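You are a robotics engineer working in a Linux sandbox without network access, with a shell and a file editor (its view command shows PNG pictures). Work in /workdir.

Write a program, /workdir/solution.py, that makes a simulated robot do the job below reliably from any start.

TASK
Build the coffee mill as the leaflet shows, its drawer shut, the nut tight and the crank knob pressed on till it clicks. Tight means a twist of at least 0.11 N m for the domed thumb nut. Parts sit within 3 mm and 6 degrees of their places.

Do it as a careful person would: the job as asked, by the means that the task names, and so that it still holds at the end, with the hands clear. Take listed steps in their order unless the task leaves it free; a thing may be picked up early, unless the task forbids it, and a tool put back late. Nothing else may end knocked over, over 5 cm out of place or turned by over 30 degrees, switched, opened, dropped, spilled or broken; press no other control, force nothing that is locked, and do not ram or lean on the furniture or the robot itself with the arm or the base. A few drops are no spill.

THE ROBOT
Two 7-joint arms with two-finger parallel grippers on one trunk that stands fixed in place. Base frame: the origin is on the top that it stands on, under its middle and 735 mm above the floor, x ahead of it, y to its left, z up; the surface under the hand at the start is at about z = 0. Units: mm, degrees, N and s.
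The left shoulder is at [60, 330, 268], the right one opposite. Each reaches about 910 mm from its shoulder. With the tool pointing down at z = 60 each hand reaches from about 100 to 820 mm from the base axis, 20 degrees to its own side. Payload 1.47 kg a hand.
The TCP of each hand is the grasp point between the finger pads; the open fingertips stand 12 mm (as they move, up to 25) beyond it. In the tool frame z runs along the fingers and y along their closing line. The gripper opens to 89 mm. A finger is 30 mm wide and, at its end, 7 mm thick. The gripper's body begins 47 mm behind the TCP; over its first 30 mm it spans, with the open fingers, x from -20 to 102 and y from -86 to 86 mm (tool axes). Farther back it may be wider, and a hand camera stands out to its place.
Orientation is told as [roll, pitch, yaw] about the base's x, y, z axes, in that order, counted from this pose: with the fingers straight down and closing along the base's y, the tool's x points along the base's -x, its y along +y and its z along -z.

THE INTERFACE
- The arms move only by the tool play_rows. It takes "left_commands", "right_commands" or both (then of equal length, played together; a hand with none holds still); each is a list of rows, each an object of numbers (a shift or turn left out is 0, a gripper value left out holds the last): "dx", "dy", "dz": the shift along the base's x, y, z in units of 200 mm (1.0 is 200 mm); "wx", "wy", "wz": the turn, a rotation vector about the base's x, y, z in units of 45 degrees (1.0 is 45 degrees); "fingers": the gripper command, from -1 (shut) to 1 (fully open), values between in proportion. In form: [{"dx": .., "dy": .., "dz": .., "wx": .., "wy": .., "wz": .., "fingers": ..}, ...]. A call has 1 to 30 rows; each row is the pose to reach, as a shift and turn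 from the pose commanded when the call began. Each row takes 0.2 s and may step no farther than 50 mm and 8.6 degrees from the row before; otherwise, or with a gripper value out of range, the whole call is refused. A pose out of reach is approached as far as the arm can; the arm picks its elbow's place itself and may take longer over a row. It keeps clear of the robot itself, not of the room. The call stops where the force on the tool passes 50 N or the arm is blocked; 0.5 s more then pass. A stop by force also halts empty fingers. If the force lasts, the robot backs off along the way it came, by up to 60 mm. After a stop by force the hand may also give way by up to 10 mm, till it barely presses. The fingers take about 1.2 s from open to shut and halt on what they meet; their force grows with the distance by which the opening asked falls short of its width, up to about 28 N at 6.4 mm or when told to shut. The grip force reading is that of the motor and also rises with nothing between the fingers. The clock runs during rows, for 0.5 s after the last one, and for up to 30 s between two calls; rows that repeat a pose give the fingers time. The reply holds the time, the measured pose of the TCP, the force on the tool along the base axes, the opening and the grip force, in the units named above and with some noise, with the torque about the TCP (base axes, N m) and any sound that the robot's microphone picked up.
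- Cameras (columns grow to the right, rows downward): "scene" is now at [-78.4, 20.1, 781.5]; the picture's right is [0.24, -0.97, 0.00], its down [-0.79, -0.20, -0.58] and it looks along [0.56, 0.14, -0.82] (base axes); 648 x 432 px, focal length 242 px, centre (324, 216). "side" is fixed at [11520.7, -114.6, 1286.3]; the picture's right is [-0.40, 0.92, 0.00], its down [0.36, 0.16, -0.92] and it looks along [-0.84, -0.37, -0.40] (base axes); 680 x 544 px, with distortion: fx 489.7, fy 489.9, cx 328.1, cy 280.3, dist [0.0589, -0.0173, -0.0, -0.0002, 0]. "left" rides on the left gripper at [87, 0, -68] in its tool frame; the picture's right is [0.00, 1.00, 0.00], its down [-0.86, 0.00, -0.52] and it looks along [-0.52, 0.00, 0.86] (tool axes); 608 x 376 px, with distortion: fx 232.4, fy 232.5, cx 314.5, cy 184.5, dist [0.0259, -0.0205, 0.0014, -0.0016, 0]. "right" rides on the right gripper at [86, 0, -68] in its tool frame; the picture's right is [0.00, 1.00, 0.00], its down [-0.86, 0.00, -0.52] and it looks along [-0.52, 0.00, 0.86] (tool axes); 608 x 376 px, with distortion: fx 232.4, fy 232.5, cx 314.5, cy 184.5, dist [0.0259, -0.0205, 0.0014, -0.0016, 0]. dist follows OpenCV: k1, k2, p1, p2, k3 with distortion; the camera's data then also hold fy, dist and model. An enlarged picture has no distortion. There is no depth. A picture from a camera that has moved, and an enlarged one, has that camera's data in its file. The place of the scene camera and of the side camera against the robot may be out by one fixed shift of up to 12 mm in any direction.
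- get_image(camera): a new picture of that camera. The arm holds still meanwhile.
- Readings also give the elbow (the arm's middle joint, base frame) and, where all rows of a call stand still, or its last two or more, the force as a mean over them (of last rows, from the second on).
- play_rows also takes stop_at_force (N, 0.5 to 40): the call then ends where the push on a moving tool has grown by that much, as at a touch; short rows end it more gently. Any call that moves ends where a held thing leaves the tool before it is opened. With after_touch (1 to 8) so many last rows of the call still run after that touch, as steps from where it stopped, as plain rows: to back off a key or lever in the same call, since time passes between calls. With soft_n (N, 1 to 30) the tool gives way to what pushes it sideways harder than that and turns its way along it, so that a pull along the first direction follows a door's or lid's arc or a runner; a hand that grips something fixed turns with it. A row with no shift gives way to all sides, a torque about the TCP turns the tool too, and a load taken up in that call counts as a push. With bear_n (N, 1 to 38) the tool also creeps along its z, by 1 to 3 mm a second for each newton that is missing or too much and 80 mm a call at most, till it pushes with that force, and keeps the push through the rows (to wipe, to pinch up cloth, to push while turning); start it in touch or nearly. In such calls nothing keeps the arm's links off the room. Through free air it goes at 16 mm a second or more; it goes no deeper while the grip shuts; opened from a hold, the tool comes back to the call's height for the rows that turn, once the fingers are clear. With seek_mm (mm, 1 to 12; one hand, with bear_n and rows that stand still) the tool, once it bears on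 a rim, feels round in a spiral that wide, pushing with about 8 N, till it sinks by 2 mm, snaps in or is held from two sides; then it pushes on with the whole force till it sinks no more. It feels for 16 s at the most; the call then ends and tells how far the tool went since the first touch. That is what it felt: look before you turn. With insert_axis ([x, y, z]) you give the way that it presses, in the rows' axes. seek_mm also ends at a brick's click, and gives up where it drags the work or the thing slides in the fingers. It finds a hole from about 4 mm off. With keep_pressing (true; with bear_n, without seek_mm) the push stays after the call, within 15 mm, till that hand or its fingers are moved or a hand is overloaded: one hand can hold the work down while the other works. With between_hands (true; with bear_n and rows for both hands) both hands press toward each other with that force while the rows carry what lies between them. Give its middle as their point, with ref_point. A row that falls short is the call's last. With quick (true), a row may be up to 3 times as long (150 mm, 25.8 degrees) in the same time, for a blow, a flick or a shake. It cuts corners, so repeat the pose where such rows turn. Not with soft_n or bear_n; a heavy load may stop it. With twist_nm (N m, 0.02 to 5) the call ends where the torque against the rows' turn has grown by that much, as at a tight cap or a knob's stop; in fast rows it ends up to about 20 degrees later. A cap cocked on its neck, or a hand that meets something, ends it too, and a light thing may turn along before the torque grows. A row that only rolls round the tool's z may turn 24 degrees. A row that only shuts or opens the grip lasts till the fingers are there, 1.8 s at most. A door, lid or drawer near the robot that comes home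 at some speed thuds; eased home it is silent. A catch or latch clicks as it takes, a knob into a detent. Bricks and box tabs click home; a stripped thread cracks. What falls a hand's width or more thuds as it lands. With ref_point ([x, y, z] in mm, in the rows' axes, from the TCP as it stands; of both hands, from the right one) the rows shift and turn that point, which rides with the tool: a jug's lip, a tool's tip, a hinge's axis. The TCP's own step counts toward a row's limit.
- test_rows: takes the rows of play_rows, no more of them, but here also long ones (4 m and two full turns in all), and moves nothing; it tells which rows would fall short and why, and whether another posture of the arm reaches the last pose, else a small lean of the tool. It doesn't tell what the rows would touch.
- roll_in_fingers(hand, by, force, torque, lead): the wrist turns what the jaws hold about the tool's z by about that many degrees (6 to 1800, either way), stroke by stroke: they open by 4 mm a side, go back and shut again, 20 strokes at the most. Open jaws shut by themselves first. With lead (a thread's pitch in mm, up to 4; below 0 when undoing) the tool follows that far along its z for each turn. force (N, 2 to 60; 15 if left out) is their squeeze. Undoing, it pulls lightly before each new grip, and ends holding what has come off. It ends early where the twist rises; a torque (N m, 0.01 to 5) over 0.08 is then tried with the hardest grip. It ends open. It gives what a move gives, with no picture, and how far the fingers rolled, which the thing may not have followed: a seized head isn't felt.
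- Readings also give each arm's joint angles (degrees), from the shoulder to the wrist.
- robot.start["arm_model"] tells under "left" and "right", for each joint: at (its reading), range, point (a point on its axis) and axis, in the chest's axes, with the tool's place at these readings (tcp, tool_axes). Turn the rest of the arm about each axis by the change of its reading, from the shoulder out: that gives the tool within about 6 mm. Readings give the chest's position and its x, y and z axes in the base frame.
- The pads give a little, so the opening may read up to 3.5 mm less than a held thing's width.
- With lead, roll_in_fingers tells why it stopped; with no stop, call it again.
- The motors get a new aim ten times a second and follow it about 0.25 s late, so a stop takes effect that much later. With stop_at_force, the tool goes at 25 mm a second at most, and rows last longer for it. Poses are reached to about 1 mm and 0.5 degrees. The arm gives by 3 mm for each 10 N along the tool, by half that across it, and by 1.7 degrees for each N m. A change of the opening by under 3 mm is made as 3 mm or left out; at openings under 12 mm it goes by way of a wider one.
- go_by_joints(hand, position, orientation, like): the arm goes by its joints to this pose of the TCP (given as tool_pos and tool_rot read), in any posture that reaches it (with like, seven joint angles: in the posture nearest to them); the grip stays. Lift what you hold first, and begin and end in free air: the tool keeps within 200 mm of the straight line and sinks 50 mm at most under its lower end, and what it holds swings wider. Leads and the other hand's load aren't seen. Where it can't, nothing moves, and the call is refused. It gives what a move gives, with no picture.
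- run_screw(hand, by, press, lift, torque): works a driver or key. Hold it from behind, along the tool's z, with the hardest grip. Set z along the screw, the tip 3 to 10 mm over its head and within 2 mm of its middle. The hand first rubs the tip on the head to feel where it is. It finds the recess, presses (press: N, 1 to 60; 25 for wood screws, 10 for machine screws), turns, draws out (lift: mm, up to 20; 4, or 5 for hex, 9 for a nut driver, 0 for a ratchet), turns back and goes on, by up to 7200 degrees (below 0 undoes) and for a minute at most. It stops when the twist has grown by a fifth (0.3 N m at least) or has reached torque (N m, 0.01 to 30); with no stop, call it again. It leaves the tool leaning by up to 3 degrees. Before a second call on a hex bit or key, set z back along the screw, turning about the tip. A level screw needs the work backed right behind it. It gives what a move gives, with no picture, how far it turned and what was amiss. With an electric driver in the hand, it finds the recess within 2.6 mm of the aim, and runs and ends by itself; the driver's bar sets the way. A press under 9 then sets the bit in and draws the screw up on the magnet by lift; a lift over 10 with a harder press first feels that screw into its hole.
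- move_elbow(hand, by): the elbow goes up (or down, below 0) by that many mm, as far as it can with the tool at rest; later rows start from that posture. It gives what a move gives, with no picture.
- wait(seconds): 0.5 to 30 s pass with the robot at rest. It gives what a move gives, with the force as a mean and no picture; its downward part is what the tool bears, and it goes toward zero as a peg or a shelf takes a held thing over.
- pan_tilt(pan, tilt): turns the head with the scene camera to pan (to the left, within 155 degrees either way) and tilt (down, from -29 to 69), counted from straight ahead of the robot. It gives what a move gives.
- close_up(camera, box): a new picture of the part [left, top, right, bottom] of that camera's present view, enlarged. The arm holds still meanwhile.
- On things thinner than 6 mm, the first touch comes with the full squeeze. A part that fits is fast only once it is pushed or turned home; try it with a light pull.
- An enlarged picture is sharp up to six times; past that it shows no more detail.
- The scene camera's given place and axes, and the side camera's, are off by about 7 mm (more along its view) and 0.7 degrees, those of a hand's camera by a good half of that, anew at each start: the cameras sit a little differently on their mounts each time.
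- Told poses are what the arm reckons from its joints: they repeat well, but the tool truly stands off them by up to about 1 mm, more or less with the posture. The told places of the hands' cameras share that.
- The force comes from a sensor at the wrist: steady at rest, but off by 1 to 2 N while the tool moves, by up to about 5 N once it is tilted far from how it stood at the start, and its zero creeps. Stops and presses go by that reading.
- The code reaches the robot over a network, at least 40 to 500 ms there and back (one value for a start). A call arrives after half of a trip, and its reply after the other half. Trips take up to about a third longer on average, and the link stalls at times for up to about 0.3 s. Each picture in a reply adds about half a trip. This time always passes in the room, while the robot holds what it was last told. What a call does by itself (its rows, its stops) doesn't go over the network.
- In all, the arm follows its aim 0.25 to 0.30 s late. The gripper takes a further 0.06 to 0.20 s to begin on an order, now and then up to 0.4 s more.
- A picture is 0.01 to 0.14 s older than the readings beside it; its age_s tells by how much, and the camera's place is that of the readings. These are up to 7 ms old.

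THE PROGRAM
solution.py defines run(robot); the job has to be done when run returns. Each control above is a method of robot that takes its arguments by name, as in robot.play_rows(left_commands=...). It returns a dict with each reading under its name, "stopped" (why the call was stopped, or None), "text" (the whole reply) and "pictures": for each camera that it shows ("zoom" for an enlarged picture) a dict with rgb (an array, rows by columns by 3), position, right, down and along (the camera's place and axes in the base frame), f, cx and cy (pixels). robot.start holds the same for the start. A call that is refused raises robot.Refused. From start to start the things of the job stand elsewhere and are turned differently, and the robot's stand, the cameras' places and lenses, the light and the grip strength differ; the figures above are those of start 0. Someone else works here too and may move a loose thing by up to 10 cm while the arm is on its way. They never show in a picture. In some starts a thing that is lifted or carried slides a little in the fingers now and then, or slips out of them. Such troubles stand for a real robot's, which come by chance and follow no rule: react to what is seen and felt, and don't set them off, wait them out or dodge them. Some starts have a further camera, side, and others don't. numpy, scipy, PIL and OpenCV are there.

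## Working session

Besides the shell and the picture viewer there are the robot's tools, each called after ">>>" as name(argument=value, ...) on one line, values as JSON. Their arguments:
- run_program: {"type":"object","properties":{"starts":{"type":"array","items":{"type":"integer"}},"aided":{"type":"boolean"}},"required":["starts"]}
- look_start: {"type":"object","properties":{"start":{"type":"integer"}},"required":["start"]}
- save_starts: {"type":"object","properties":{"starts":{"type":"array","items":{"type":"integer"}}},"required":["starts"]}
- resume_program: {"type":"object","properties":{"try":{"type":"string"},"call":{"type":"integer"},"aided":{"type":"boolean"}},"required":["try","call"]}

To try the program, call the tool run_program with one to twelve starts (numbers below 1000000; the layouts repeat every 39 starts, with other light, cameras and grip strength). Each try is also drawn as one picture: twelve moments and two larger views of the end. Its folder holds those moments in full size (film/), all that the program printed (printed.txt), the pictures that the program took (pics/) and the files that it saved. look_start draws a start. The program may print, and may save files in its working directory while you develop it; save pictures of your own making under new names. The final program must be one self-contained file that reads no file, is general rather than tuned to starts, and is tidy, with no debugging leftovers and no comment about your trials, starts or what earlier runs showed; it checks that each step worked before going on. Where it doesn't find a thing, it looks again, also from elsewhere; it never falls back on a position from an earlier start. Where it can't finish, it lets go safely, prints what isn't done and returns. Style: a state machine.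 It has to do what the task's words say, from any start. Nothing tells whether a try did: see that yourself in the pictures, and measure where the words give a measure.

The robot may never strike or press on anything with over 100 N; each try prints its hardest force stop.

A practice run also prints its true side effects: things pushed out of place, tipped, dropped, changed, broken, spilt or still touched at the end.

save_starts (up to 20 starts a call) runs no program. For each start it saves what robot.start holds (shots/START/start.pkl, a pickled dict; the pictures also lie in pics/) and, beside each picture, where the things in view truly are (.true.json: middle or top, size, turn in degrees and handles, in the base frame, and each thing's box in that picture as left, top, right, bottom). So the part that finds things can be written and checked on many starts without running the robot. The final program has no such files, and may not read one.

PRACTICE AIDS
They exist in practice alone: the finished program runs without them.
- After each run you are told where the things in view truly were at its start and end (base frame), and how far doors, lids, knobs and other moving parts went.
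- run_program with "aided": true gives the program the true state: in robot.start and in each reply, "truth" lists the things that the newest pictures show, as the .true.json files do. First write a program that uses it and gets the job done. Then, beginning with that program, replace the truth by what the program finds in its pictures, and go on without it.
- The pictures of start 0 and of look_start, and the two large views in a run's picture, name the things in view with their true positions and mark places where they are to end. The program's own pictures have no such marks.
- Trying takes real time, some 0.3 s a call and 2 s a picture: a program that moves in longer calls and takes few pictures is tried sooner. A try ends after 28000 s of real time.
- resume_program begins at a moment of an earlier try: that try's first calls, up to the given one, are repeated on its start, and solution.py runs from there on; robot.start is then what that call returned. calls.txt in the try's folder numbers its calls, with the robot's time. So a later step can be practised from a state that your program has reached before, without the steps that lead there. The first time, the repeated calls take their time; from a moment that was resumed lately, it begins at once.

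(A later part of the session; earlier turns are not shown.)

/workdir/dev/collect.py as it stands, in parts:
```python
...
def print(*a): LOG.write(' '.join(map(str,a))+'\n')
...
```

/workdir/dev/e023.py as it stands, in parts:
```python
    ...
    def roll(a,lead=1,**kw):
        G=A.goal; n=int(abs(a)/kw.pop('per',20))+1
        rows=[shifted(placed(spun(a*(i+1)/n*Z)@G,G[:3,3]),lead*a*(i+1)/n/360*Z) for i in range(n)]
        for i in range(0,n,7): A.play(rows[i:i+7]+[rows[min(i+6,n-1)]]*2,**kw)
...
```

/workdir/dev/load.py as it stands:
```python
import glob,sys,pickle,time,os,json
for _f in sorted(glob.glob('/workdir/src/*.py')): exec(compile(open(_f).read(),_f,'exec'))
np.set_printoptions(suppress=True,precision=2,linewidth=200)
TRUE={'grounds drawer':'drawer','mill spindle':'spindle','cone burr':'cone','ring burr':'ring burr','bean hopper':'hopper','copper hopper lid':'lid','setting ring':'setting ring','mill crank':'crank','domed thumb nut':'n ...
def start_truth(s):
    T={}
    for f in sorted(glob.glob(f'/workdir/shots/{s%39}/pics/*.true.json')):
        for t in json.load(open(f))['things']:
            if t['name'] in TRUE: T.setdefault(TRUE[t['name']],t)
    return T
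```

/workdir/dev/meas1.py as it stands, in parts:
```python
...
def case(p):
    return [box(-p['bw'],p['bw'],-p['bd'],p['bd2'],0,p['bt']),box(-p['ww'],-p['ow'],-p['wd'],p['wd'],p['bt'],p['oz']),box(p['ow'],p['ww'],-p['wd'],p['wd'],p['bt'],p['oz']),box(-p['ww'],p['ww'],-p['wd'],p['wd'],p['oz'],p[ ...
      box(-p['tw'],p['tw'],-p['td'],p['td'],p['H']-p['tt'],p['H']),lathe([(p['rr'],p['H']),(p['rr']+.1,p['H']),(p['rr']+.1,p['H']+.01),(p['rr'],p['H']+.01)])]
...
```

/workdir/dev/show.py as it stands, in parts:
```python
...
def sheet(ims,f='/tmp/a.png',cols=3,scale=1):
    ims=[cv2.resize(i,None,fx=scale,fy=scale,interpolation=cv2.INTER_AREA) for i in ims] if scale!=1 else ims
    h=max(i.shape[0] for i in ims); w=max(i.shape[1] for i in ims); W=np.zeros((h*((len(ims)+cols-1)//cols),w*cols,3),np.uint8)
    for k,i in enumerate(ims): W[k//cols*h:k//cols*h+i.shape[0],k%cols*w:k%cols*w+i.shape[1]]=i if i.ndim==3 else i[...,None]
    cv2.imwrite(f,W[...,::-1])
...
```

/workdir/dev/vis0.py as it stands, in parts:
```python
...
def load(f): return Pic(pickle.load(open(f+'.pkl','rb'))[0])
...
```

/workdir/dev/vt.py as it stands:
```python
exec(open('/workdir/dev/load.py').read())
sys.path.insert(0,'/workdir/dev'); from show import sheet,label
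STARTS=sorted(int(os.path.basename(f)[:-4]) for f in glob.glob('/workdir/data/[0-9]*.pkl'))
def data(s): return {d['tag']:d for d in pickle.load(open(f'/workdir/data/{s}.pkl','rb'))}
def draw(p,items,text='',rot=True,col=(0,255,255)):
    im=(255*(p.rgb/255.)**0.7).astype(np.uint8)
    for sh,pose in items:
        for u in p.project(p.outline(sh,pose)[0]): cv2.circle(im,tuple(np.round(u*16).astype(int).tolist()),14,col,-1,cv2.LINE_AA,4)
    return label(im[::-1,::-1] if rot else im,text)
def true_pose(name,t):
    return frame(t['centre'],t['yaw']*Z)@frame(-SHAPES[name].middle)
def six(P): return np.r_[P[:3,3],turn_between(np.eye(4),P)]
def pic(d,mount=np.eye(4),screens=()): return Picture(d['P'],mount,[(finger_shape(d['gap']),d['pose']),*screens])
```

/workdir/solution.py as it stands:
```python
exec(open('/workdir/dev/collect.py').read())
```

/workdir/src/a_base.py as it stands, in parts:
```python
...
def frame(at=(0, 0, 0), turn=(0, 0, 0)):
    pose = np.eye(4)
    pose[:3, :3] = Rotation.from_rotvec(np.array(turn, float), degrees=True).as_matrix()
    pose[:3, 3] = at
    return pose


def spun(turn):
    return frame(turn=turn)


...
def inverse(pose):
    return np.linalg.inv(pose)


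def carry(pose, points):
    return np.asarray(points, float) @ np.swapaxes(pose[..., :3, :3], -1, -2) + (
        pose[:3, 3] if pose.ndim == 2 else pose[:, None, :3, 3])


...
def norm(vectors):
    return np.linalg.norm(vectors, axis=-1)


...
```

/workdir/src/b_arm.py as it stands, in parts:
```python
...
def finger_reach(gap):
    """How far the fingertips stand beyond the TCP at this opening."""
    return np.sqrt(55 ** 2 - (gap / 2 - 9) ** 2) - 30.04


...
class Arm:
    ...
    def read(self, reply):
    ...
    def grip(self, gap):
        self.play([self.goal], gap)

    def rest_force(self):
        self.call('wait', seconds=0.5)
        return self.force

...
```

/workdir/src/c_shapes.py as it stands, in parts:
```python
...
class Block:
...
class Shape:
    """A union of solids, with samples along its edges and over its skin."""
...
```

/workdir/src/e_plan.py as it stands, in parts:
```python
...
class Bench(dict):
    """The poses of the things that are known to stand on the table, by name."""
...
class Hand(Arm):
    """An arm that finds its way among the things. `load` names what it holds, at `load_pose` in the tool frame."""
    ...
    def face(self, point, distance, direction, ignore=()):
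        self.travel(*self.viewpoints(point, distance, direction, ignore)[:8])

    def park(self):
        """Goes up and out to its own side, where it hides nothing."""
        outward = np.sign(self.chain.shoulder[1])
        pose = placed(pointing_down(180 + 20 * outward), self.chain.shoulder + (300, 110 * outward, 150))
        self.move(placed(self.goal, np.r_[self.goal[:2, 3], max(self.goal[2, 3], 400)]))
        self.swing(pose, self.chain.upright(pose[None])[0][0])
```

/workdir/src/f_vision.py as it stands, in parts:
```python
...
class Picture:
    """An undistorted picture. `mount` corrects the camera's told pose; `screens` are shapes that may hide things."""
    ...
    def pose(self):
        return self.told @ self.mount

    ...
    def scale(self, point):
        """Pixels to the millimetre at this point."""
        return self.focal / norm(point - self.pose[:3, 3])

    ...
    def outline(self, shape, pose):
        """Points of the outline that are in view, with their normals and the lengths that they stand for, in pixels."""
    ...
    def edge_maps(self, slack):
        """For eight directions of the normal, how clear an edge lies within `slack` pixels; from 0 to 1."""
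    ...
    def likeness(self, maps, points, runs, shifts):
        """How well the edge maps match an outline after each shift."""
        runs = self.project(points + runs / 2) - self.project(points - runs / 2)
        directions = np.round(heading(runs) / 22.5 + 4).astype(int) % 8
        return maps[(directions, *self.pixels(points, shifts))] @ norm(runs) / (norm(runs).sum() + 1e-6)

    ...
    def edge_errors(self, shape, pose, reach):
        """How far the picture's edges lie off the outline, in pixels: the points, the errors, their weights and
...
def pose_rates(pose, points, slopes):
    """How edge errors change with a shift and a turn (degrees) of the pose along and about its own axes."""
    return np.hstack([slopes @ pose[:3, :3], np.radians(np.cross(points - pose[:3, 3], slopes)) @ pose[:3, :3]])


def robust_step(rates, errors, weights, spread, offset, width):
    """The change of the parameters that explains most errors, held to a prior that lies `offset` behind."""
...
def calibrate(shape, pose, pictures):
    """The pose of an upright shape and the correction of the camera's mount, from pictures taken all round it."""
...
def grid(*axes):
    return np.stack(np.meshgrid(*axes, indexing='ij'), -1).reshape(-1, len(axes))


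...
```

View /tmp/a.png

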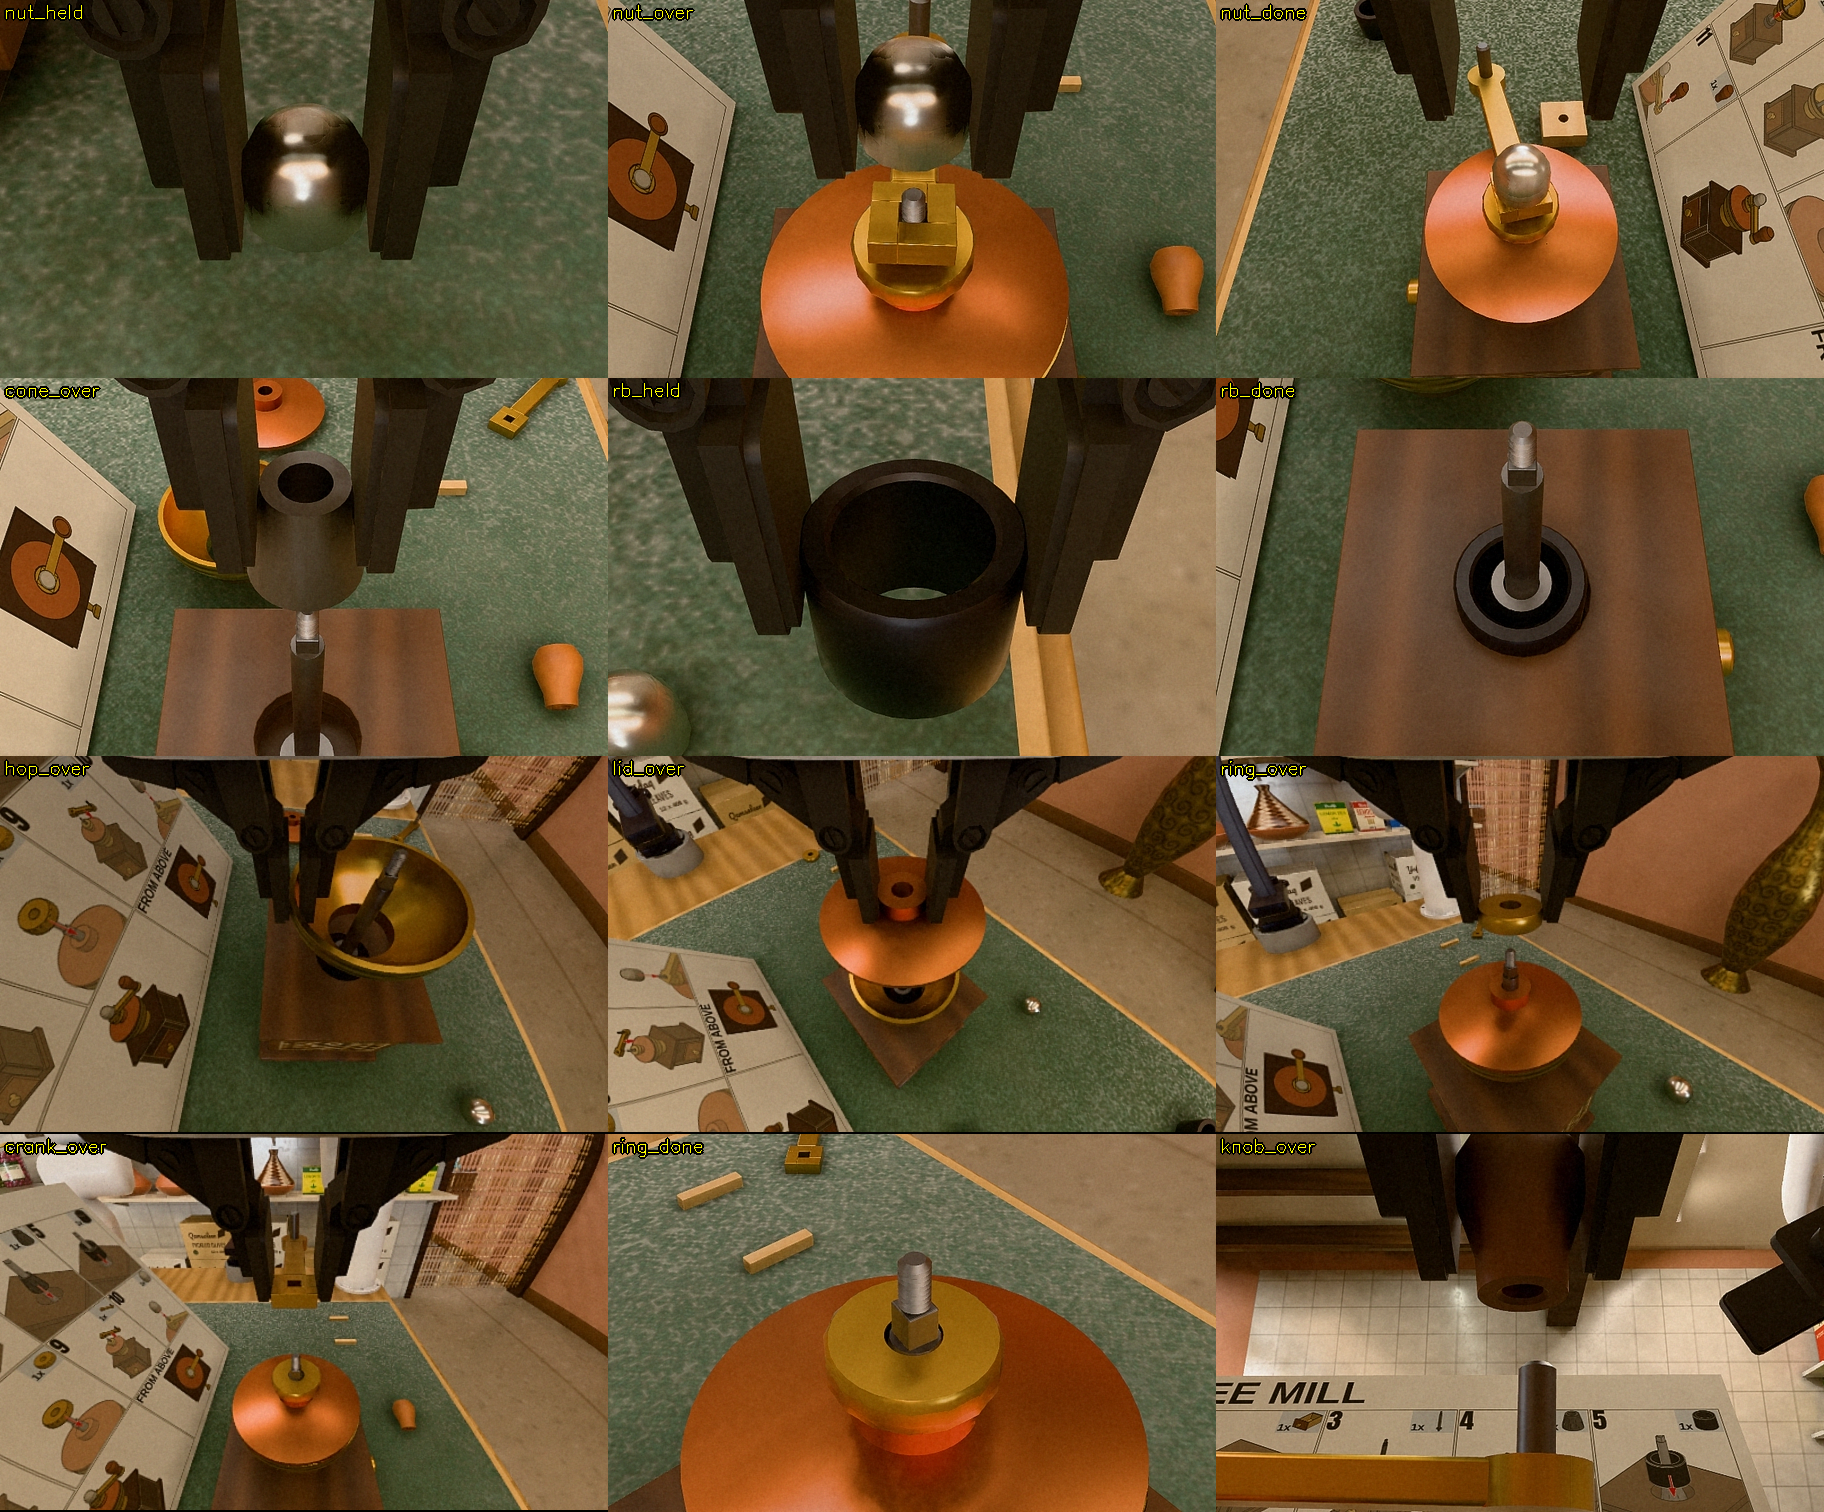

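```bash
cd /workdir; cat > dev/c2.py <<'E'
exec(open('/workdir/dev/load.py').read())
def run(robot):
    s=int(os.getcwd().split('start')[-1]); bench=Bench(); out=[]
    hands={k:Hand(robot,k,bench) for k in('left','right')}
    for h in hands.values(): h.park()
    T=start_truth(s); case=frame(T['case']['centre'][:2]+[9],T['case']['yaw']*Z); board=case@inverse(CASE_ON_BOARD)
    bench['case']=case; bench['easel']=board@EASEL_ON_BOARD; bench['stand']=board@STAND_ON_BOARD; bench['spindle']=bench['stand']@frame((0,0,18))
    A=hands['left' if case[1,3]>0 else 'right']
    def zoom(tag,pt,size):
        v=carry(inverse(A.pose@CAMERA_IN_TOOL),pt); u=232.4*v[:2]/v[2]+[314.5,184.5]; hw=max(232.4*size/2/v[2],31.5)
        r=robot.close_up(camera=A.side,box=[int(k) for k in (max(0,u[0]-hw*1.617),max(0,u[1]-hw),min(608,u[0]+hw*1.617),min(376,u[1]+hw))])
        out.append(dict(tag=tag,P=r['pictures']['zoom'],pose=A.pose,gap=A.gap,truth=r.get('truth'),side=A.side))
    R=case[:3,:3]
    for i,d in enumerate([(0,.7,-.7),(.6,.2,-.8),(-.6,.2,-.8),(0,-.1,-1)]):
        p=carry(case,[0,0,60]); A.face(p,260,R@d,['case']); A.rest_force(); zoom('cal%d'%i,p,190)
        if i in(0,3):
            for g in (70,40,15,89):
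                A.grip(g); A.rest_force(); zoom('f%d_%d'%(i,g),carry(A.pose,[0,0,finger_reach(g)-10]),max(60,(g+50)/1.6))
    pickle.dump(out,open('/workdir/data/f%d.pkl'%s,'wb'))
E
echo "exec(open('/workdir/dev/c2.py').read())" > solution.py
```

```text
(no output)
```

>>> run_program(starts=[1,2,27,19,6,30,8,36], aided=true)

```text
start 1: the program ran to its end; ended at 55 s after 40 calls; force stops 0; side effects: none; picture: runs/028_start1/film.png
truly, at the start (base frame, mm): grounds drawer middle [562.0, 282.0, 34.0], turned 106.0 degrees; mill spindle middle [715.0, 108.0, 73.0], turned 180.0 degrees; cone burr middle [857.0, 109.0, 22.0], turned 45.0 degrees; ring burr middle [755.0, 168.0, 24.0], turned -135.0 degrees; bean hopper middle [405.0, 125.0, 31.0], turned 20.0 degrees; copper hopper lid middle [241.0, 97.0, 21.0], turned 117.0 degrees; setting ring middle [244.0, 348.0, 13.0], turned 177.0 degrees; mill crank middle [376.0, 244.0, 26.0], turned 158.0 degrees; domed thumb nut middle [340.0, 361.0, 19.0], turned -2.0 degrees; wooden crank knob middle [274.0, 224.0, 21.0], turned -128.0 degrees; coffee mill leaflet middle [555.0, -63.0, 142.0], turned 180.0 degrees; inlaid mill case middle [555.0, 152.0, 58.0], turned 180.0 degrees; coffee mill board middle [555.0, 108.0, 14.0], turned 180.0 degrees
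truly, at the end (base frame, mm): grounds drawer middle [562.0, 282.0, 34.0], turned 106.0 degrees; mill spindle middle [715.0, 108.0, 73.0], turned 180.0 degrees; cone burr middle [857.0, 109.0, 22.0], turned 45.0 degrees; ring burr middle [755.0, 168.0, 24.0], turned -135.0 degrees; bean hopper middle [405.0, 125.0, 31.0], turned 20.0 degrees; copper hopper lid middle [241.0, 97.0, 21.0], turned 117.0 degrees; setting ring middle [244.0, 348.0, 13.0], turned 177.0 degrees; mill crank middle [376.0, 244.0, 26.0], turned 158.0 degrees; domed thumb nut middle [340.0, 361.0, 19.0], turned -2.0 degrees; wooden crank knob middle [274.0, 224.0, 21.0], turned -128.0 degrees; inlaid mill case middle [555.0, 152.0, 58.0], turned 180.0 degrees; coffee mill board middle [555.0, 108.0, 14.0], turned 180.0 degrees; coffee mill leaflet middle [555.0, -63.0, 142.0], turned 180.0 degrees

start 2: the program ran to its end; ended at 52 s after 40 calls; force stops 0; side effects: none; picture: runs/028_start2/film.png
truly, at the start (base frame, mm): grounds drawer middle [403.0, -336.0, 34.0], turned -92.0 degrees; mill spindle middle [385.0, -158.0, 73.0], turned 0.0 degrees; cone burr middle [215.0, -195.0, 22.0], turned -124.0 degrees; ring burr middle [285.0, -241.0, 24.0], turned 52.0 degrees; bean hopper middle [693.0, -175.0, 31.0], turned 72.0 degrees; copper hopper lid middle [866.0, -179.0, 21.0], turned -22.0 degrees; setting ring middle [592.0, -400.0, 13.0], turned -11.0 degrees; mill crank middle [898.0, -350.0, 22.0], turned 154.0 degrees; domed thumb nut middle [672.0, -327.0, 19.0], turned -170.0 degrees; wooden crank knob middle [630.0, -297.0, 21.0], turned -76.0 degrees; coffee mill leaflet middle [545.0, 13.0, 142.0], turned 0.0 degrees; inlaid mill case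 middle [545.0, -202.0, 58.0], turned 0.0 degrees; coffee mill board middle [545.0, -158.0, 14.0], turned 0.0 degrees
truly, at the end (base frame, mm): grounds drawer middle [403.0, -336.0, 34.0], turned -92.0 degrees; mill spindle middle [385.0, -158.0, 73.0], turned 0.0 degrees; cone burr middle [215.0, -195.0, 22.0], turned -124.0 degrees; ring burr middle [285.0, -241.0, 24.0], turned 52.0 degrees; bean hopper middle [693.0, -175.0, 31.0], turned 72.0 degrees; copper hopper lid middle [866.0, -179.0, 21.0], turned -22.0 degrees; setting ring middle [592.0, -400.0, 13.0], turned -11.0 degrees; domed thumb nut middle [672.0, -327.0, 19.0], turned -170.0 degrees; wooden crank knob middle [630.0, -297.0, 21.0], turned -76.0 degrees; inlaid mill case middle [545.0, -202.0, 58.0], turned 0.0 degrees; coffee mill board middle [545.0, -158.0, 14.0], turned 0.0 degrees; coffee mill leaflet middle [545.0, 13.0, 142.0], turned 0.0 degrees

start 27: the program ran to its end; ended at 52 s after 40 calls; force stops 0; side effects: none; picture: runs/028_start27/film.png
truly, at the start (base frame, mm): grounds drawer middle [196.0, -198.0, 34.0], turned 179.0 degrees; mill spindle middle [385.0, -108.0, 73.0], turned 0.0 degrees; cone burr middle [351.0, -70.0, 22.0], turned 174.0 degrees; ring burr middle [494.0, -306.0, 24.0], turned -165.0 degrees; bean hopper middle [695.0, -140.0, 31.0], turned 51.0 degrees; copper hopper lid middle [892.0, -116.0, 21.0], turned -120.0 degrees; setting ring middle [590.0, -331.0, 13.0], turned 177.0 degrees; mill crank middle [605.0, -354.0, 26.0], turned 34.0 degrees; domed thumb nut middle [749.0, -261.0, 19.0], turned -52.0 degrees; wooden crank knob middle [621.0, -263.0, 21.0], turned 37.0 degrees; coffee mill leaflet middle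 [545.0, 63.0, 142.0], turned 0.0 degrees; inlaid mill case middle [545.0, -152.0, 58.0], turned 0.0 degrees; coffee mill board middle [545.0, -108.0, 14.0], turned 0.0 degrees
truly, at the end (base frame, mm): grounds drawer middle [196.0, -198.0, 34.0], turned 179.0 degrees; mill spindle middle [385.0, -108.0, 73.0], turned 0.0 degrees; cone burr middle [351.0, -70.0, 22.0], turned 174.0 degrees; ring burr middle [494.0, -306.0, 24.0], turned -165.0 degrees; bean hopper middle [695.0, -140.0, 31.0], turned 51.0 degrees; copper hopper lid middle [892.0, -116.0, 21.0], turned -120.0 degrees; setting ring middle [590.0, -331.0, 13.0], turned 177.0 degrees; mill crank middle [605.0, -354.0, 26.0], turned 34.0 degrees; domed thumb nut middle [749.0, -261.0, 19.0], turned -52.0 degrees; wooden crank knob middle [621.0, -263.0, 21.0], turned 37.0 degrees; inlaid mill case middle [545.0, -152.0, 58.0], turned 0.0 degrees; coffee mill board middle [545.0, -108.0, 14.0], turned 0.0 degrees; coffee mill leaflet middle [545.0, 63.0, 142.0], turned 0.0 degrees

start 19: the program ran to its end; ended at 49 s after 40 calls; force stops 0; side effects: none; picture: runs/028_start19/film.png
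truly, at the start (base frame, mm): grounds drawer middle [677.0, 296.0, 34.0], turned -149.0 degrees; mill spindle middle [715.0, 108.0, 73.0], turned 180.0 degrees; cone burr middle [798.0, 66.0, 22.0], turned 104.0 degrees; ring burr middle [892.0, 284.0, 24.0], turned 101.0 degrees; bean hopper middle [367.0, 108.0, 31.0], turned -89.0 degrees; copper hopper lid middle [235.0, 125.0, 21.0], turned -178.0 degrees; setting ring middle [446.0, 342.0, 13.0], turned -76.0 degrees; mill crank middle [316.0, 219.0, 26.0], turned 155.0 degrees; domed thumb nut middle [562.0, 350.0, 19.0], turned 31.0 degrees; wooden crank knob middle [223.0, 329.0, 21.0], turned -1.0 degrees; coffee mill leaflet middle [555.0, -63.0, 142.0], turned 180.0 degrees; inlaid mill case middle [555.0, 152.0, 58.0], turned 180.0 degrees; coffee mill board middle [555.0, 108.0, 14.0], turned 180.0 degrees
truly, at the end (base frame, mm): grounds drawer middle [677.0, 296.0, 34.0], turned -149.0 degrees; mill spindle middle [715.0, 108.0, 73.0], turned 180.0 degrees; cone burr middle [798.0, 66.0, 22.0], turned 104.0 degrees; ring burr middle [892.0, 284.0, 24.0], turned 101.0 degrees; bean hopper middle [367.0, 108.0, 31.0], turned -89.0 degrees; copper hopper lid middle [235.0, 125.0, 21.0], turned -178.0 degrees; setting ring middle [446.0, 342.0, 13.0], turned -76.0 degrees; mill crank middle [316.0, 219.0, 26.0], turned 155.0 degrees; domed thumb nut middle [562.0, 350.0, 19.0], turned 31.0 degrees; wooden crank knob middle [223.0, 329.0, 21.0], turned -1.0 degrees; inlaid mill case middle [555.0, 152.0, 58.0], turned 180.0 degrees; coffee mill board middle [555.0, 108.0, 14.0], turned 180.0 degrees; coffee mill leaflet middle [555.0, -63.0, 142.0], turned 180.0 degrees

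start 6: the program ran to its end; ended at 62 s after 40 calls; force stops 0; side effects: none; picture: runs/028_start6/film.png
truly, at the start (base frame, mm): grounds drawer middle [354.0, -258.0, 34.0], turned -5.0 degrees; mill spindle middle [385.0, -108.0, 73.0], turned 0.0 degrees; cone burr middle [452.0, -111.0, 22.0], turned 102.0 degrees; ring burr middle [232.0, -246.0, 24.0], turned -124.0 degrees; bean hopper middle [710.0, -123.0, 31.0], turned 6.0 degrees; copper hopper lid middle [839.0, -39.0, 21.0], turned -136.0 degrees; setting ring middle [469.0, -373.0, 13.0], turned 134.0 degrees; mill crank middle [888.0, -258.0, 22.0], turned 103.0 degrees; domed thumb nut middle [551.0, -252.0, 19.0], turned -160.0 degrees; wooden crank knob middle [527.0, -380.0, 21.0], turned 169.0 degrees; coffee mill leaflet middle [545.0, 63.0, 142.0], turned 0.0 degrees; inlaid mill case middle [545.0, -152.0, 58.0], turned 0.0 degrees; coffee mill board middle [545.0, -108.0, 14.0], turned 0.0 degrees
truly, at the end (base frame, mm): grounds drawer middle [354.0, -258.0, 34.0], turned -5.0 degrees; mill spindle middle [385.0, -108.0, 73.0], turned 0.0 degrees; cone burr middle [452.0, -111.0, 22.0], turned 102.0 degrees; ring burr middle [232.0, -246.0, 24.0], turned -124.0 degrees; bean hopper middle [710.0, -123.0, 31.0], turned 6.0 degrees; copper hopper lid middle [839.0, -39.0, 21.0], turned -136.0 degrees; setting ring middle [469.0, -373.0, 13.0], turned 134.0 degrees; mill crank middle [888.0, -258.0, 22.0], turned 103.0 degrees; domed thumb nut middle [551.0, -252.0, 19.0], turned -160.0 degrees; wooden crank knob middle [527.0, -380.0, 21.0], turned 169.0 degrees; inlaid mill case middle [545.0, -152.0, 58.0], turned 0.0 degrees; coffee mill board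 middle [545.0, -108.0, 14.0], turned 0.0 degrees; coffee mill leaflet middle [545.0, 63.0, 142.0], turned 0.0 degrees

start 30: the program ran to its end; ended at 51 s after 40 calls; force stops 0; side effects: none; picture: runs/028_start30/film.png
truly, at the start (base frame, mm): grounds drawer middle [261.0, -223.0, 34.0], turned 173.0 degrees; mill spindle middle [385.0, -108.0, 73.0], turned 0.0 degrees; cone burr middle [252.0, -118.0, 22.0], turned -120.0 degrees; ring burr middle [257.0, -330.0, 24.0], turned -172.0 degrees; bean hopper middle [703.0, -148.0, 31.0], turned -44.0 degrees; copper hopper lid middle [879.0, -115.0, 21.0], turned -47.0 degrees; setting ring middle [676.0, -278.0, 13.0], turned -179.0 degrees; mill crank middle [624.0, -381.0, 22.0], turned -1.0 degrees; domed thumb nut middle [616.0, -265.0, 19.0], turned 60.0 degrees; wooden crank knob middle [593.0, -315.0, 21.0], turned -9.0 degrees; coffee mill leaflet middle [545.0, 63.0, 142.0], turned 0.0 degrees; inlaid mill case middle [545.0, -152.0, 58.0], turned 0.0 degrees; coffee mill board middle [545.0, -108.0, 14.0], turned 0.0 degrees
truly, at the end (base frame, mm): grounds drawer middle [261.0, -223.0, 34.0], turned 173.0 degrees; mill spindle middle [385.0, -108.0, 73.0], turned 0.0 degrees; cone burr middle [252.0, -118.0, 22.0], turned -120.0 degrees; ring burr middle [257.0, -330.0, 24.0], turned -172.0 degrees; bean hopper middle [703.0, -148.0, 31.0], turned -44.0 degrees; copper hopper lid middle [879.0, -115.0, 21.0], turned -47.0 degrees; setting ring middle [676.0, -278.0, 13.0], turned -179.0 degrees; mill crank middle [624.0, -381.0, 22.0], turned -1.0 degrees; domed thumb nut middle [616.0, -265.0, 19.0], turned 60.0 degrees; wooden crank knob middle [593.0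, -315.0, 21.0], turned -9.0 degrees; inlaid mill case middle [545.0, -152.0, 58.0], turned 0.0 degrees; coffee mill board middle [545.0, -108.0, 14.0], turned 0.0 degrees; coffee mill leaflet middle [545.0, 63.0, 142.0], turned 0.0 degrees

start 8: the program ran to its end; ended at 48 s after 40 calls; force stops 0; side effects: none; picture: runs/028_start8/film.png
truly, at the start (base frame, mm): grounds drawer middle [688.0, 205.0, 34.0], turned -164.0 degrees; mill spindle middle [715.0, 108.0, 73.0], turned -180.0 degrees; cone burr middle [785.0, 97.0, 22.0], turned -112.0 degrees; ring burr middle [919.0, 262.0, 24.0], turned 18.0 degrees; bean hopper middle [385.0, 108.0, 31.0], turned -180.0 degrees; copper hopper lid middle [246.0, 89.0, 21.0], turned 14.0 degrees; setting ring middle [388.0, 256.0, 13.0], turned -144.0 degrees; mill crank middle [473.0, 314.0, 22.0], turned 10.0 degrees; domed thumb nut middle [279.0, 179.0, 19.0], turned 173.0 degrees; wooden crank knob middle [194.0, 208.0, 21.0], turned 169.0 degrees; coffee mill leaflet middle [555.0, -63.0, 142.0], turned 180.0 degrees; inlaid mill case middle [555.0, 152.0, 58.0], turned 180.0 degrees; coffee mill board middle [555.0, 108.0, 14.0], turned 180.0 degrees
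truly, at the end (base frame, mm): grounds drawer middle [688.0, 205.0, 34.0], turned -164.0 degrees; mill spindle middle [715.0, 108.0, 73.0], turned -180.0 degrees; cone burr middle [785.0, 97.0, 22.0], turned -112.0 degrees; ring burr middle [919.0, 262.0, 24.0], turned 18.0 degrees; bean hopper middle [385.0, 108.0, 31.0], turned -180.0 degrees; copper hopper lid middle [246.0, 89.0, 21.0], turned 14.0 degrees; setting ring middle [388.0, 256.0, 13.0], turned -144.0 degrees; mill crank middle [473.0, 314.0, 22.0], turned 10.0 degrees; domed thumb nut middle [279.0, 179.0, 19.0], turned 173.0 degrees; wooden crank knob middle [194.0, 208.0, 21.0], turned 169.0 degrees; inlaid mill case middle [555.0, 152.0, 58.0], turned 180.0 degrees; coffee mill board middle [555.0, 108.0, 14.0], turned 180.0 degrees; coffee mill leaflet middle [555.0, -63.0, 142.0], turned 180.0 degrees

start 36: the program ran to its end; ended at 50 s after 40 calls; force stops 0; side effects: none; picture: runs/028_start36/film.png
truly, at the start (base frame, mm): grounds drawer middle [354.0, -263.0, 34.0], turned 52.0 degrees; mill spindle middle [385.0, -108.0, 73.0], turned 0.0 degrees; cone burr middle [444.0, -123.0, 22.0], turned 165.0 degrees; ring burr middle [226.0, -189.0, 24.0], turned 178.0 degrees; bean hopper middle [715.0, -108.0, 31.0], turned 0.0 degrees; copper hopper lid middle [889.0, -75.0, 21.0], turned -78.0 degrees; setting ring middle [727.0, -202.0, 13.0], turned 175.0 degrees; mill crank middle [837.0, -251.0, 29.0], turned 45.0 degrees; domed thumb nut middle [530.0, -364.0, 19.0], turned -147.0 degrees; wooden crank knob middle [546.0, -290.0, 21.0], turned 25.0 degrees; coffee mill leaflet middle [545.0, 63.0, 142.0], turned 0.0 degrees; inlaid mill case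 middle [545.0, -152.0, 58.0], turned 0.0 degrees; coffee mill board middle [545.0, -108.0, 14.0], turned 0.0 degrees
truly, at the end (base frame, mm): grounds drawer middle [354.0, -263.0, 34.0], turned 52.0 degrees; mill spindle middle [385.0, -108.0, 73.0], turned 0.0 degrees; cone burr middle [444.0, -123.0, 22.0], turned 165.0 degrees; ring burr middle [226.0, -189.0, 24.0], turned 178.0 degrees; bean hopper middle [715.0, -108.0, 31.0], turned 0.0 degrees; copper hopper lid middle [889.0, -75.0, 21.0], turned -78.0 degrees; setting ring middle [727.0, -202.0, 13.0], turned 175.0 degrees; mill crank middle [837.0, -251.0, 29.0], turned 45.0 degrees; domed thumb nut middle [530.0, -364.0, 19.0], turned -147.0 degrees; wooden crank knob middle [546.0, -290.0, 21.0], turned 25.0 degrees; inlaid mill case middle [545.0, -152.0, 58.0], turned 0.0 degrees; coffee mill board middle [545.0, -108.0, 14.0], turned 0.0 degrees; coffee mill leaflet middle [545.0, 63.0, 142.0], turned 0.0 degrees
```

```bash
cd /workdir; cat > dev/t9.py <<'E'
exec(open('/workdir/dev/vt.py').read())
ims=[]
for s,tags in((1,('f0_70','f0_15','f3_40')),(30,('f3_70','f3_89','f3_15'))):
    D={d['tag']:d for d in pickle.load(open(f'/workdir/data/f{s}.pkl','rb'))}
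    T=start_truth(s); c0=true_pose('case',T['case'])@frame([0,SHAPES['case'].middle[1],0])
    c,m=calibrate(CASE_TOP,c0,[pic(D['cal%d'%i]) for i in range(4)]); print(six(m))
    for t in tags:
        d=D[t]; p=Picture(d['P'],m); g=d['gap']; tip=finger_reach(g)
        sh=Shape(*[Block((-15,15),(g/2,g/2+7),(tip-37,tip),P) for P in (np.eye(4),spun(180*Z))],spacing=3)
        p.rgb=255*(p.rgb/255)**.75
        ims.append(draw(p,[(sh,d['pose'])],f'{s} {t} {g}'))
sheet(ims)
E
python3 dev/t9.py
```

```text
[ 2.41  1.44  1.64  0.41  0.83 -1.08]
[ 1.33  5.43 -1.47  2.35  0.43 -0.36]
```

View /tmp/a.png

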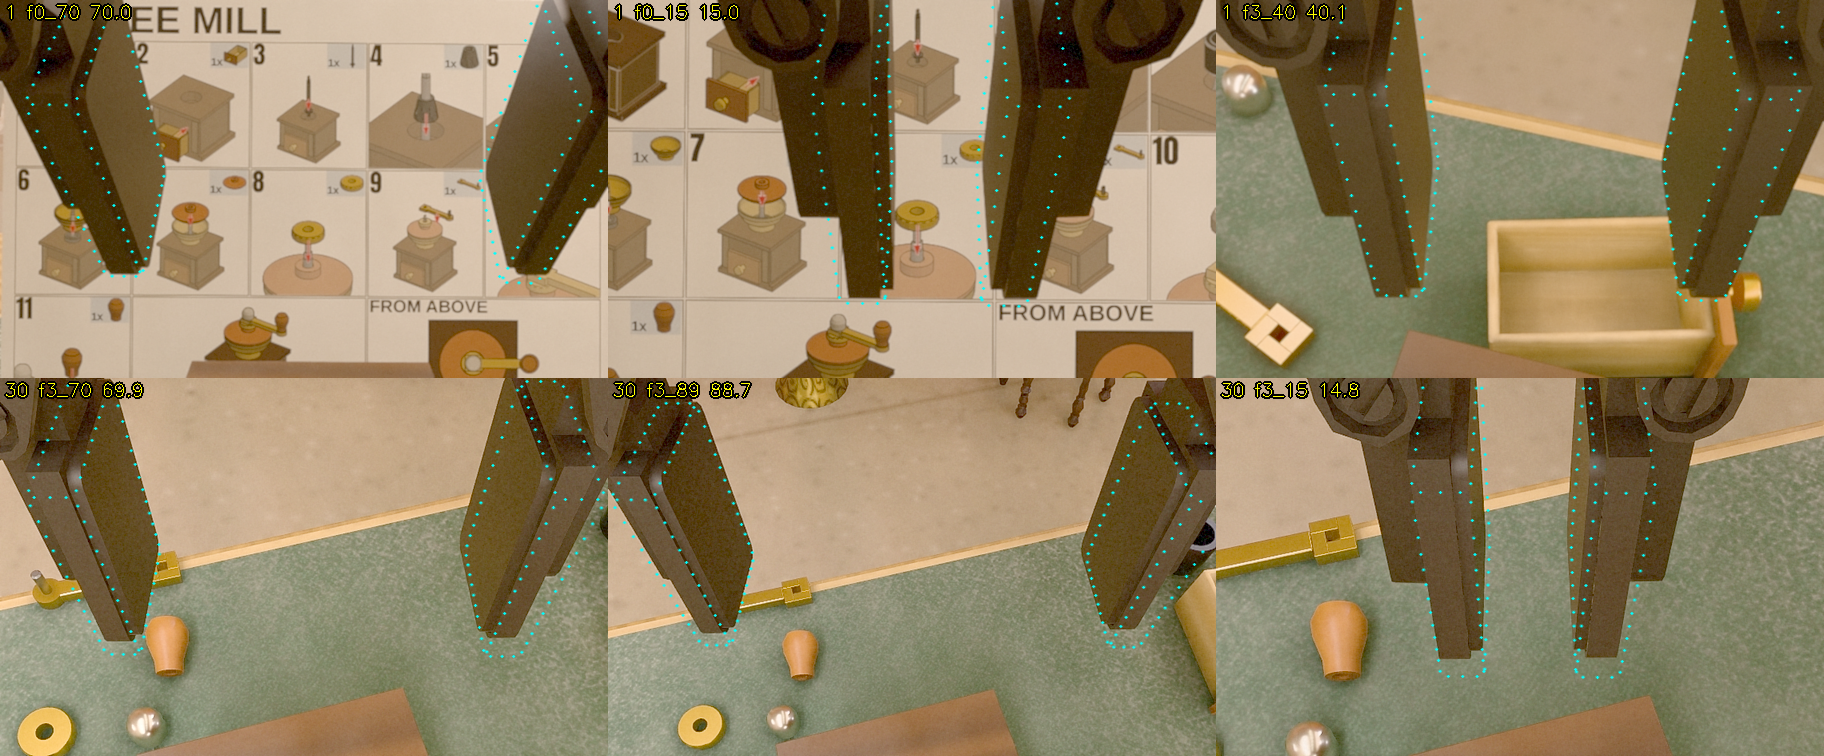

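```bash
cd /workdir; cat > dev/refine.py <<'E'
exec(open('/workdir/dev/vt.py').read())
def corner_weights(shape,pts):
    firsts=np.cumsum([0]+[len(s.corners) for s in shape.solids]); F=np.vstack([s.faces+f for s,f in zip(shape.solids,firsts)])
    E=np.unique(np.sort(np.c_[F.ravel(),np.roll(F,-1,1).ravel()],1),axis=0); a=shape.corners[E[:,0]]; r=shape.corners[E[:,1]]-a
    t=np.clip(((pts[:,None]-a)*r).sum(2)/((r*r).sum(1)+1e-9),0,1); k=norm(pts[:,None]-a-t[...,None]*r).argmin(1); t=t[np.arange(len(pts)),k]
    return E[k],t
def refine(make,theta,obs,spread,tspread=1.0,reaches=(2,1.2,.8,.5,.4,.3,.3),camera=False):
    """obs: dict(p,pose,group,args); one 6-dof correction per group (of the camera, or of the pose)"""
    theta=np.array(theta,float); t0=theta.copy(); groups=sorted({o['group'] for o in obs}); n=len(theta); moved=np.zeros(n+6*len(groups))
    for reach in reaches:
        R=[];Er=[];W=[]; cache={}
        for o in obs:
            key=o.get('args',())
            if key not in cache:
                sh=Shape(*make(theta,*key),spacing=o.get('spacing',2)); cache[key]=sh,[(np.vstack([s.corners for s in make(theta+.05*np.eye(n)[i],*key)])-sh.corners)/.05 for i in range(n)]
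            sh,dC=cache[key]; pts,e,w,sl=o['p'].edge_errors(sh,o['pose'],reach)
            if not len(pts): continue
            E,t=corner_weights(sh,carry(inverse(o['pose']),pts)); r=np.zeros((len(pts),len(moved)))
            for i in range(n): r[:,i]=(((1-t)[:,None]*dC[i][E[:,0]]+t[:,None]*dC[i][E[:,1]])@o['pose'][:3,:3].T*sl).sum(1)
            g=n+6*groups.index(o['group']); r[:,g:g+6]=-pose_rates(o['p'].pose,pts,sl) if camera else pose_rates(o['pose'],pts,sl)
            R.append(r);Er.append(e);W.append(w); o['res']=np.median(np.abs(e[w>.2]))/o['p'].scale(o['pose'][:3,3])
        st=robust_step(np.vstack(R),np.concatenate(Er),np.concatenate(W),np.r_[np.broadcast_to(tspread,n),np.tile(spread,len(groups))],moved,.6+reach*1.5); moved+=st; theta+=st[:n]
        for o in obs:
            g=n+6*groups.index(o['group']); d=frame(st[g:g+3],st[g+3:g+6])
            if camera: o['p'].mount=o['p'].mount@d
            else: o['pose']=o['pose']@d
    return theta,{g:moved[n+6*i:n+6*i+6] for i,g in enumerate(groups)}
E
cat > dev/t10.py <<'E'
exec(open('/workdir/dev/refine.py').read())
def make(t,g):
    s=g/2; tip=finger_reach(g)
    return [b for P in (np.eye(4),spun(180*Z)) for b in (Block((-t[0],t[0]),(s+t[1],s+t[2]),(tip-36,tip+t[3]),P),Block((-t[4],t[4]),(s+t[5],s+t[1]),(tip-36,tip+t[6]),P),Block((-t[7],t[7]),(s+t[2],s+t[8]),(tip-36,tip-t[9]),P))]
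th=[15,2,7,0,14,0,-.5,7,13.5,6]
obs=[]
for s in (1,2,27,19,6,30,8,36):
    D={d['tag']:d for d in pickle.load(open(f'/workdir/data/f{s}.pkl','rb'))}; oo=[]
    for t,d in D.items():
        if t[0]=='f':
            g=d['gap']; top=Shape(Block((-40,40),(-100,100),(-40,finger_reach(g)-33)),spacing=100)
            oo.append(dict(p=Picture(d['P'],np.eye(4),[]),pose=d['pose'],group=s,args=(round(g,1),),tag=t))
    # coarse mount
    best=0
    for o in oo:
        if o['tag'][3:] in('40',):
            p=o['p']; sh=Shape(*make(th,*o['args'])); pts,runs=sh.outline(carry(inverse(o['pose']),p.pose[:3,3])); S=grid(*[np.arange(-9,9.1,1)]*3)
            best=best+p.likeness(p.edge_maps(4),carry(o['pose'],pts),runs@o['pose'][:3,:3].T,-S@p.pose[:3,:3].T)
    print(s,S[best.argmax()],best.max()/2)
    for o in oo: o['p'].mount=frame(S[best.argmax()])
    obs+=oo
th,M=refine(make,th,obs,(5,5,5,.4,.4,.4),tspread=2,camera=True); print(th)
MM={o['group']:o['p'].mount for o in obs}
for s,m in MM.items(): print(s,six(m),np.array([o['res'] for o in obs if o['group']==s]))
print(np.mean([six(m) for m in MM.values()],0))
pickle.dump((th,MM),open('/workdir/data/fing.pkl','wb'))
sheet([draw(o['p'],[(Shape(*make(th,*o['args'])),o['pose'])],str(o['group'])) for o in obs[::11]])
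E
python3 dev/t10.py
```

```text
1 [5. 1. 3.] 0.3251285953465547
2 [-3.  3.  4.] 0.492219657545129
27 [-2.  5.  9.] 0.3792260560698333
19 [ 1. -3. -1.] 0.3711081446981663
6 [2. 0. 9.] 0.3908669677143935
30 [ 2. -3. -1.] 0.5053949911124292
8 [ 1. -2.  3.] 0.4291434922603471
36 [-7.  0.  9.] 0.3709571015055927
[15.21  2.18  7.17  0.74 14.74 -0.02  1.24  7.08 14.15  5.56]
1 [ 4.58  3.    3.87  1.44 -0.2  -0.14] [0.44 0.21 0.37 0.27 0.1  0.11 0.15 0.23]
2 [-3.37  1.58  4.82 -0.4   0.   -0.03] [0.34 0.26 0.32 0.48 0.12 0.05 0.15 0.13]
27 [-1.26  3.44 11.59  0.25 -0.33 -0.13] [0.12 0.04 0.12 0.08 0.24 0.37 0.25 0.3 ]
19 [ 0.77 -1.33 -2.91  1.01  0.03  0.6 ] [0.32 0.28 0.14 0.48 0.06 0.04 0.16 0.17]
6 [ 1.6  -2.48 12.99  0.21  0.34 -0.01] [0.15 0.15 0.14 0.19 0.21 0.22 0.32 0.26]
30 [ 1.74 -2.45 -1.65  0.39  0.15  0.4 ] [0.38 0.31 0.24 0.35 0.1  0.07 0.08 0.13]
8 [ 1.31 -1.15  1.58  0.82  0.01  0.11] [0.37 0.41 0.37 0.31 0.15 0.18 0.07 0.15]
36 [-6.13 -2.08  9.63 -0.39 -0.46 -0.05] [0.21 0.26 0.31 0.34 0.07 0.05 0.07 0.16]
[-0.1  -0.18  4.99  0.42 -0.06  0.09]
```

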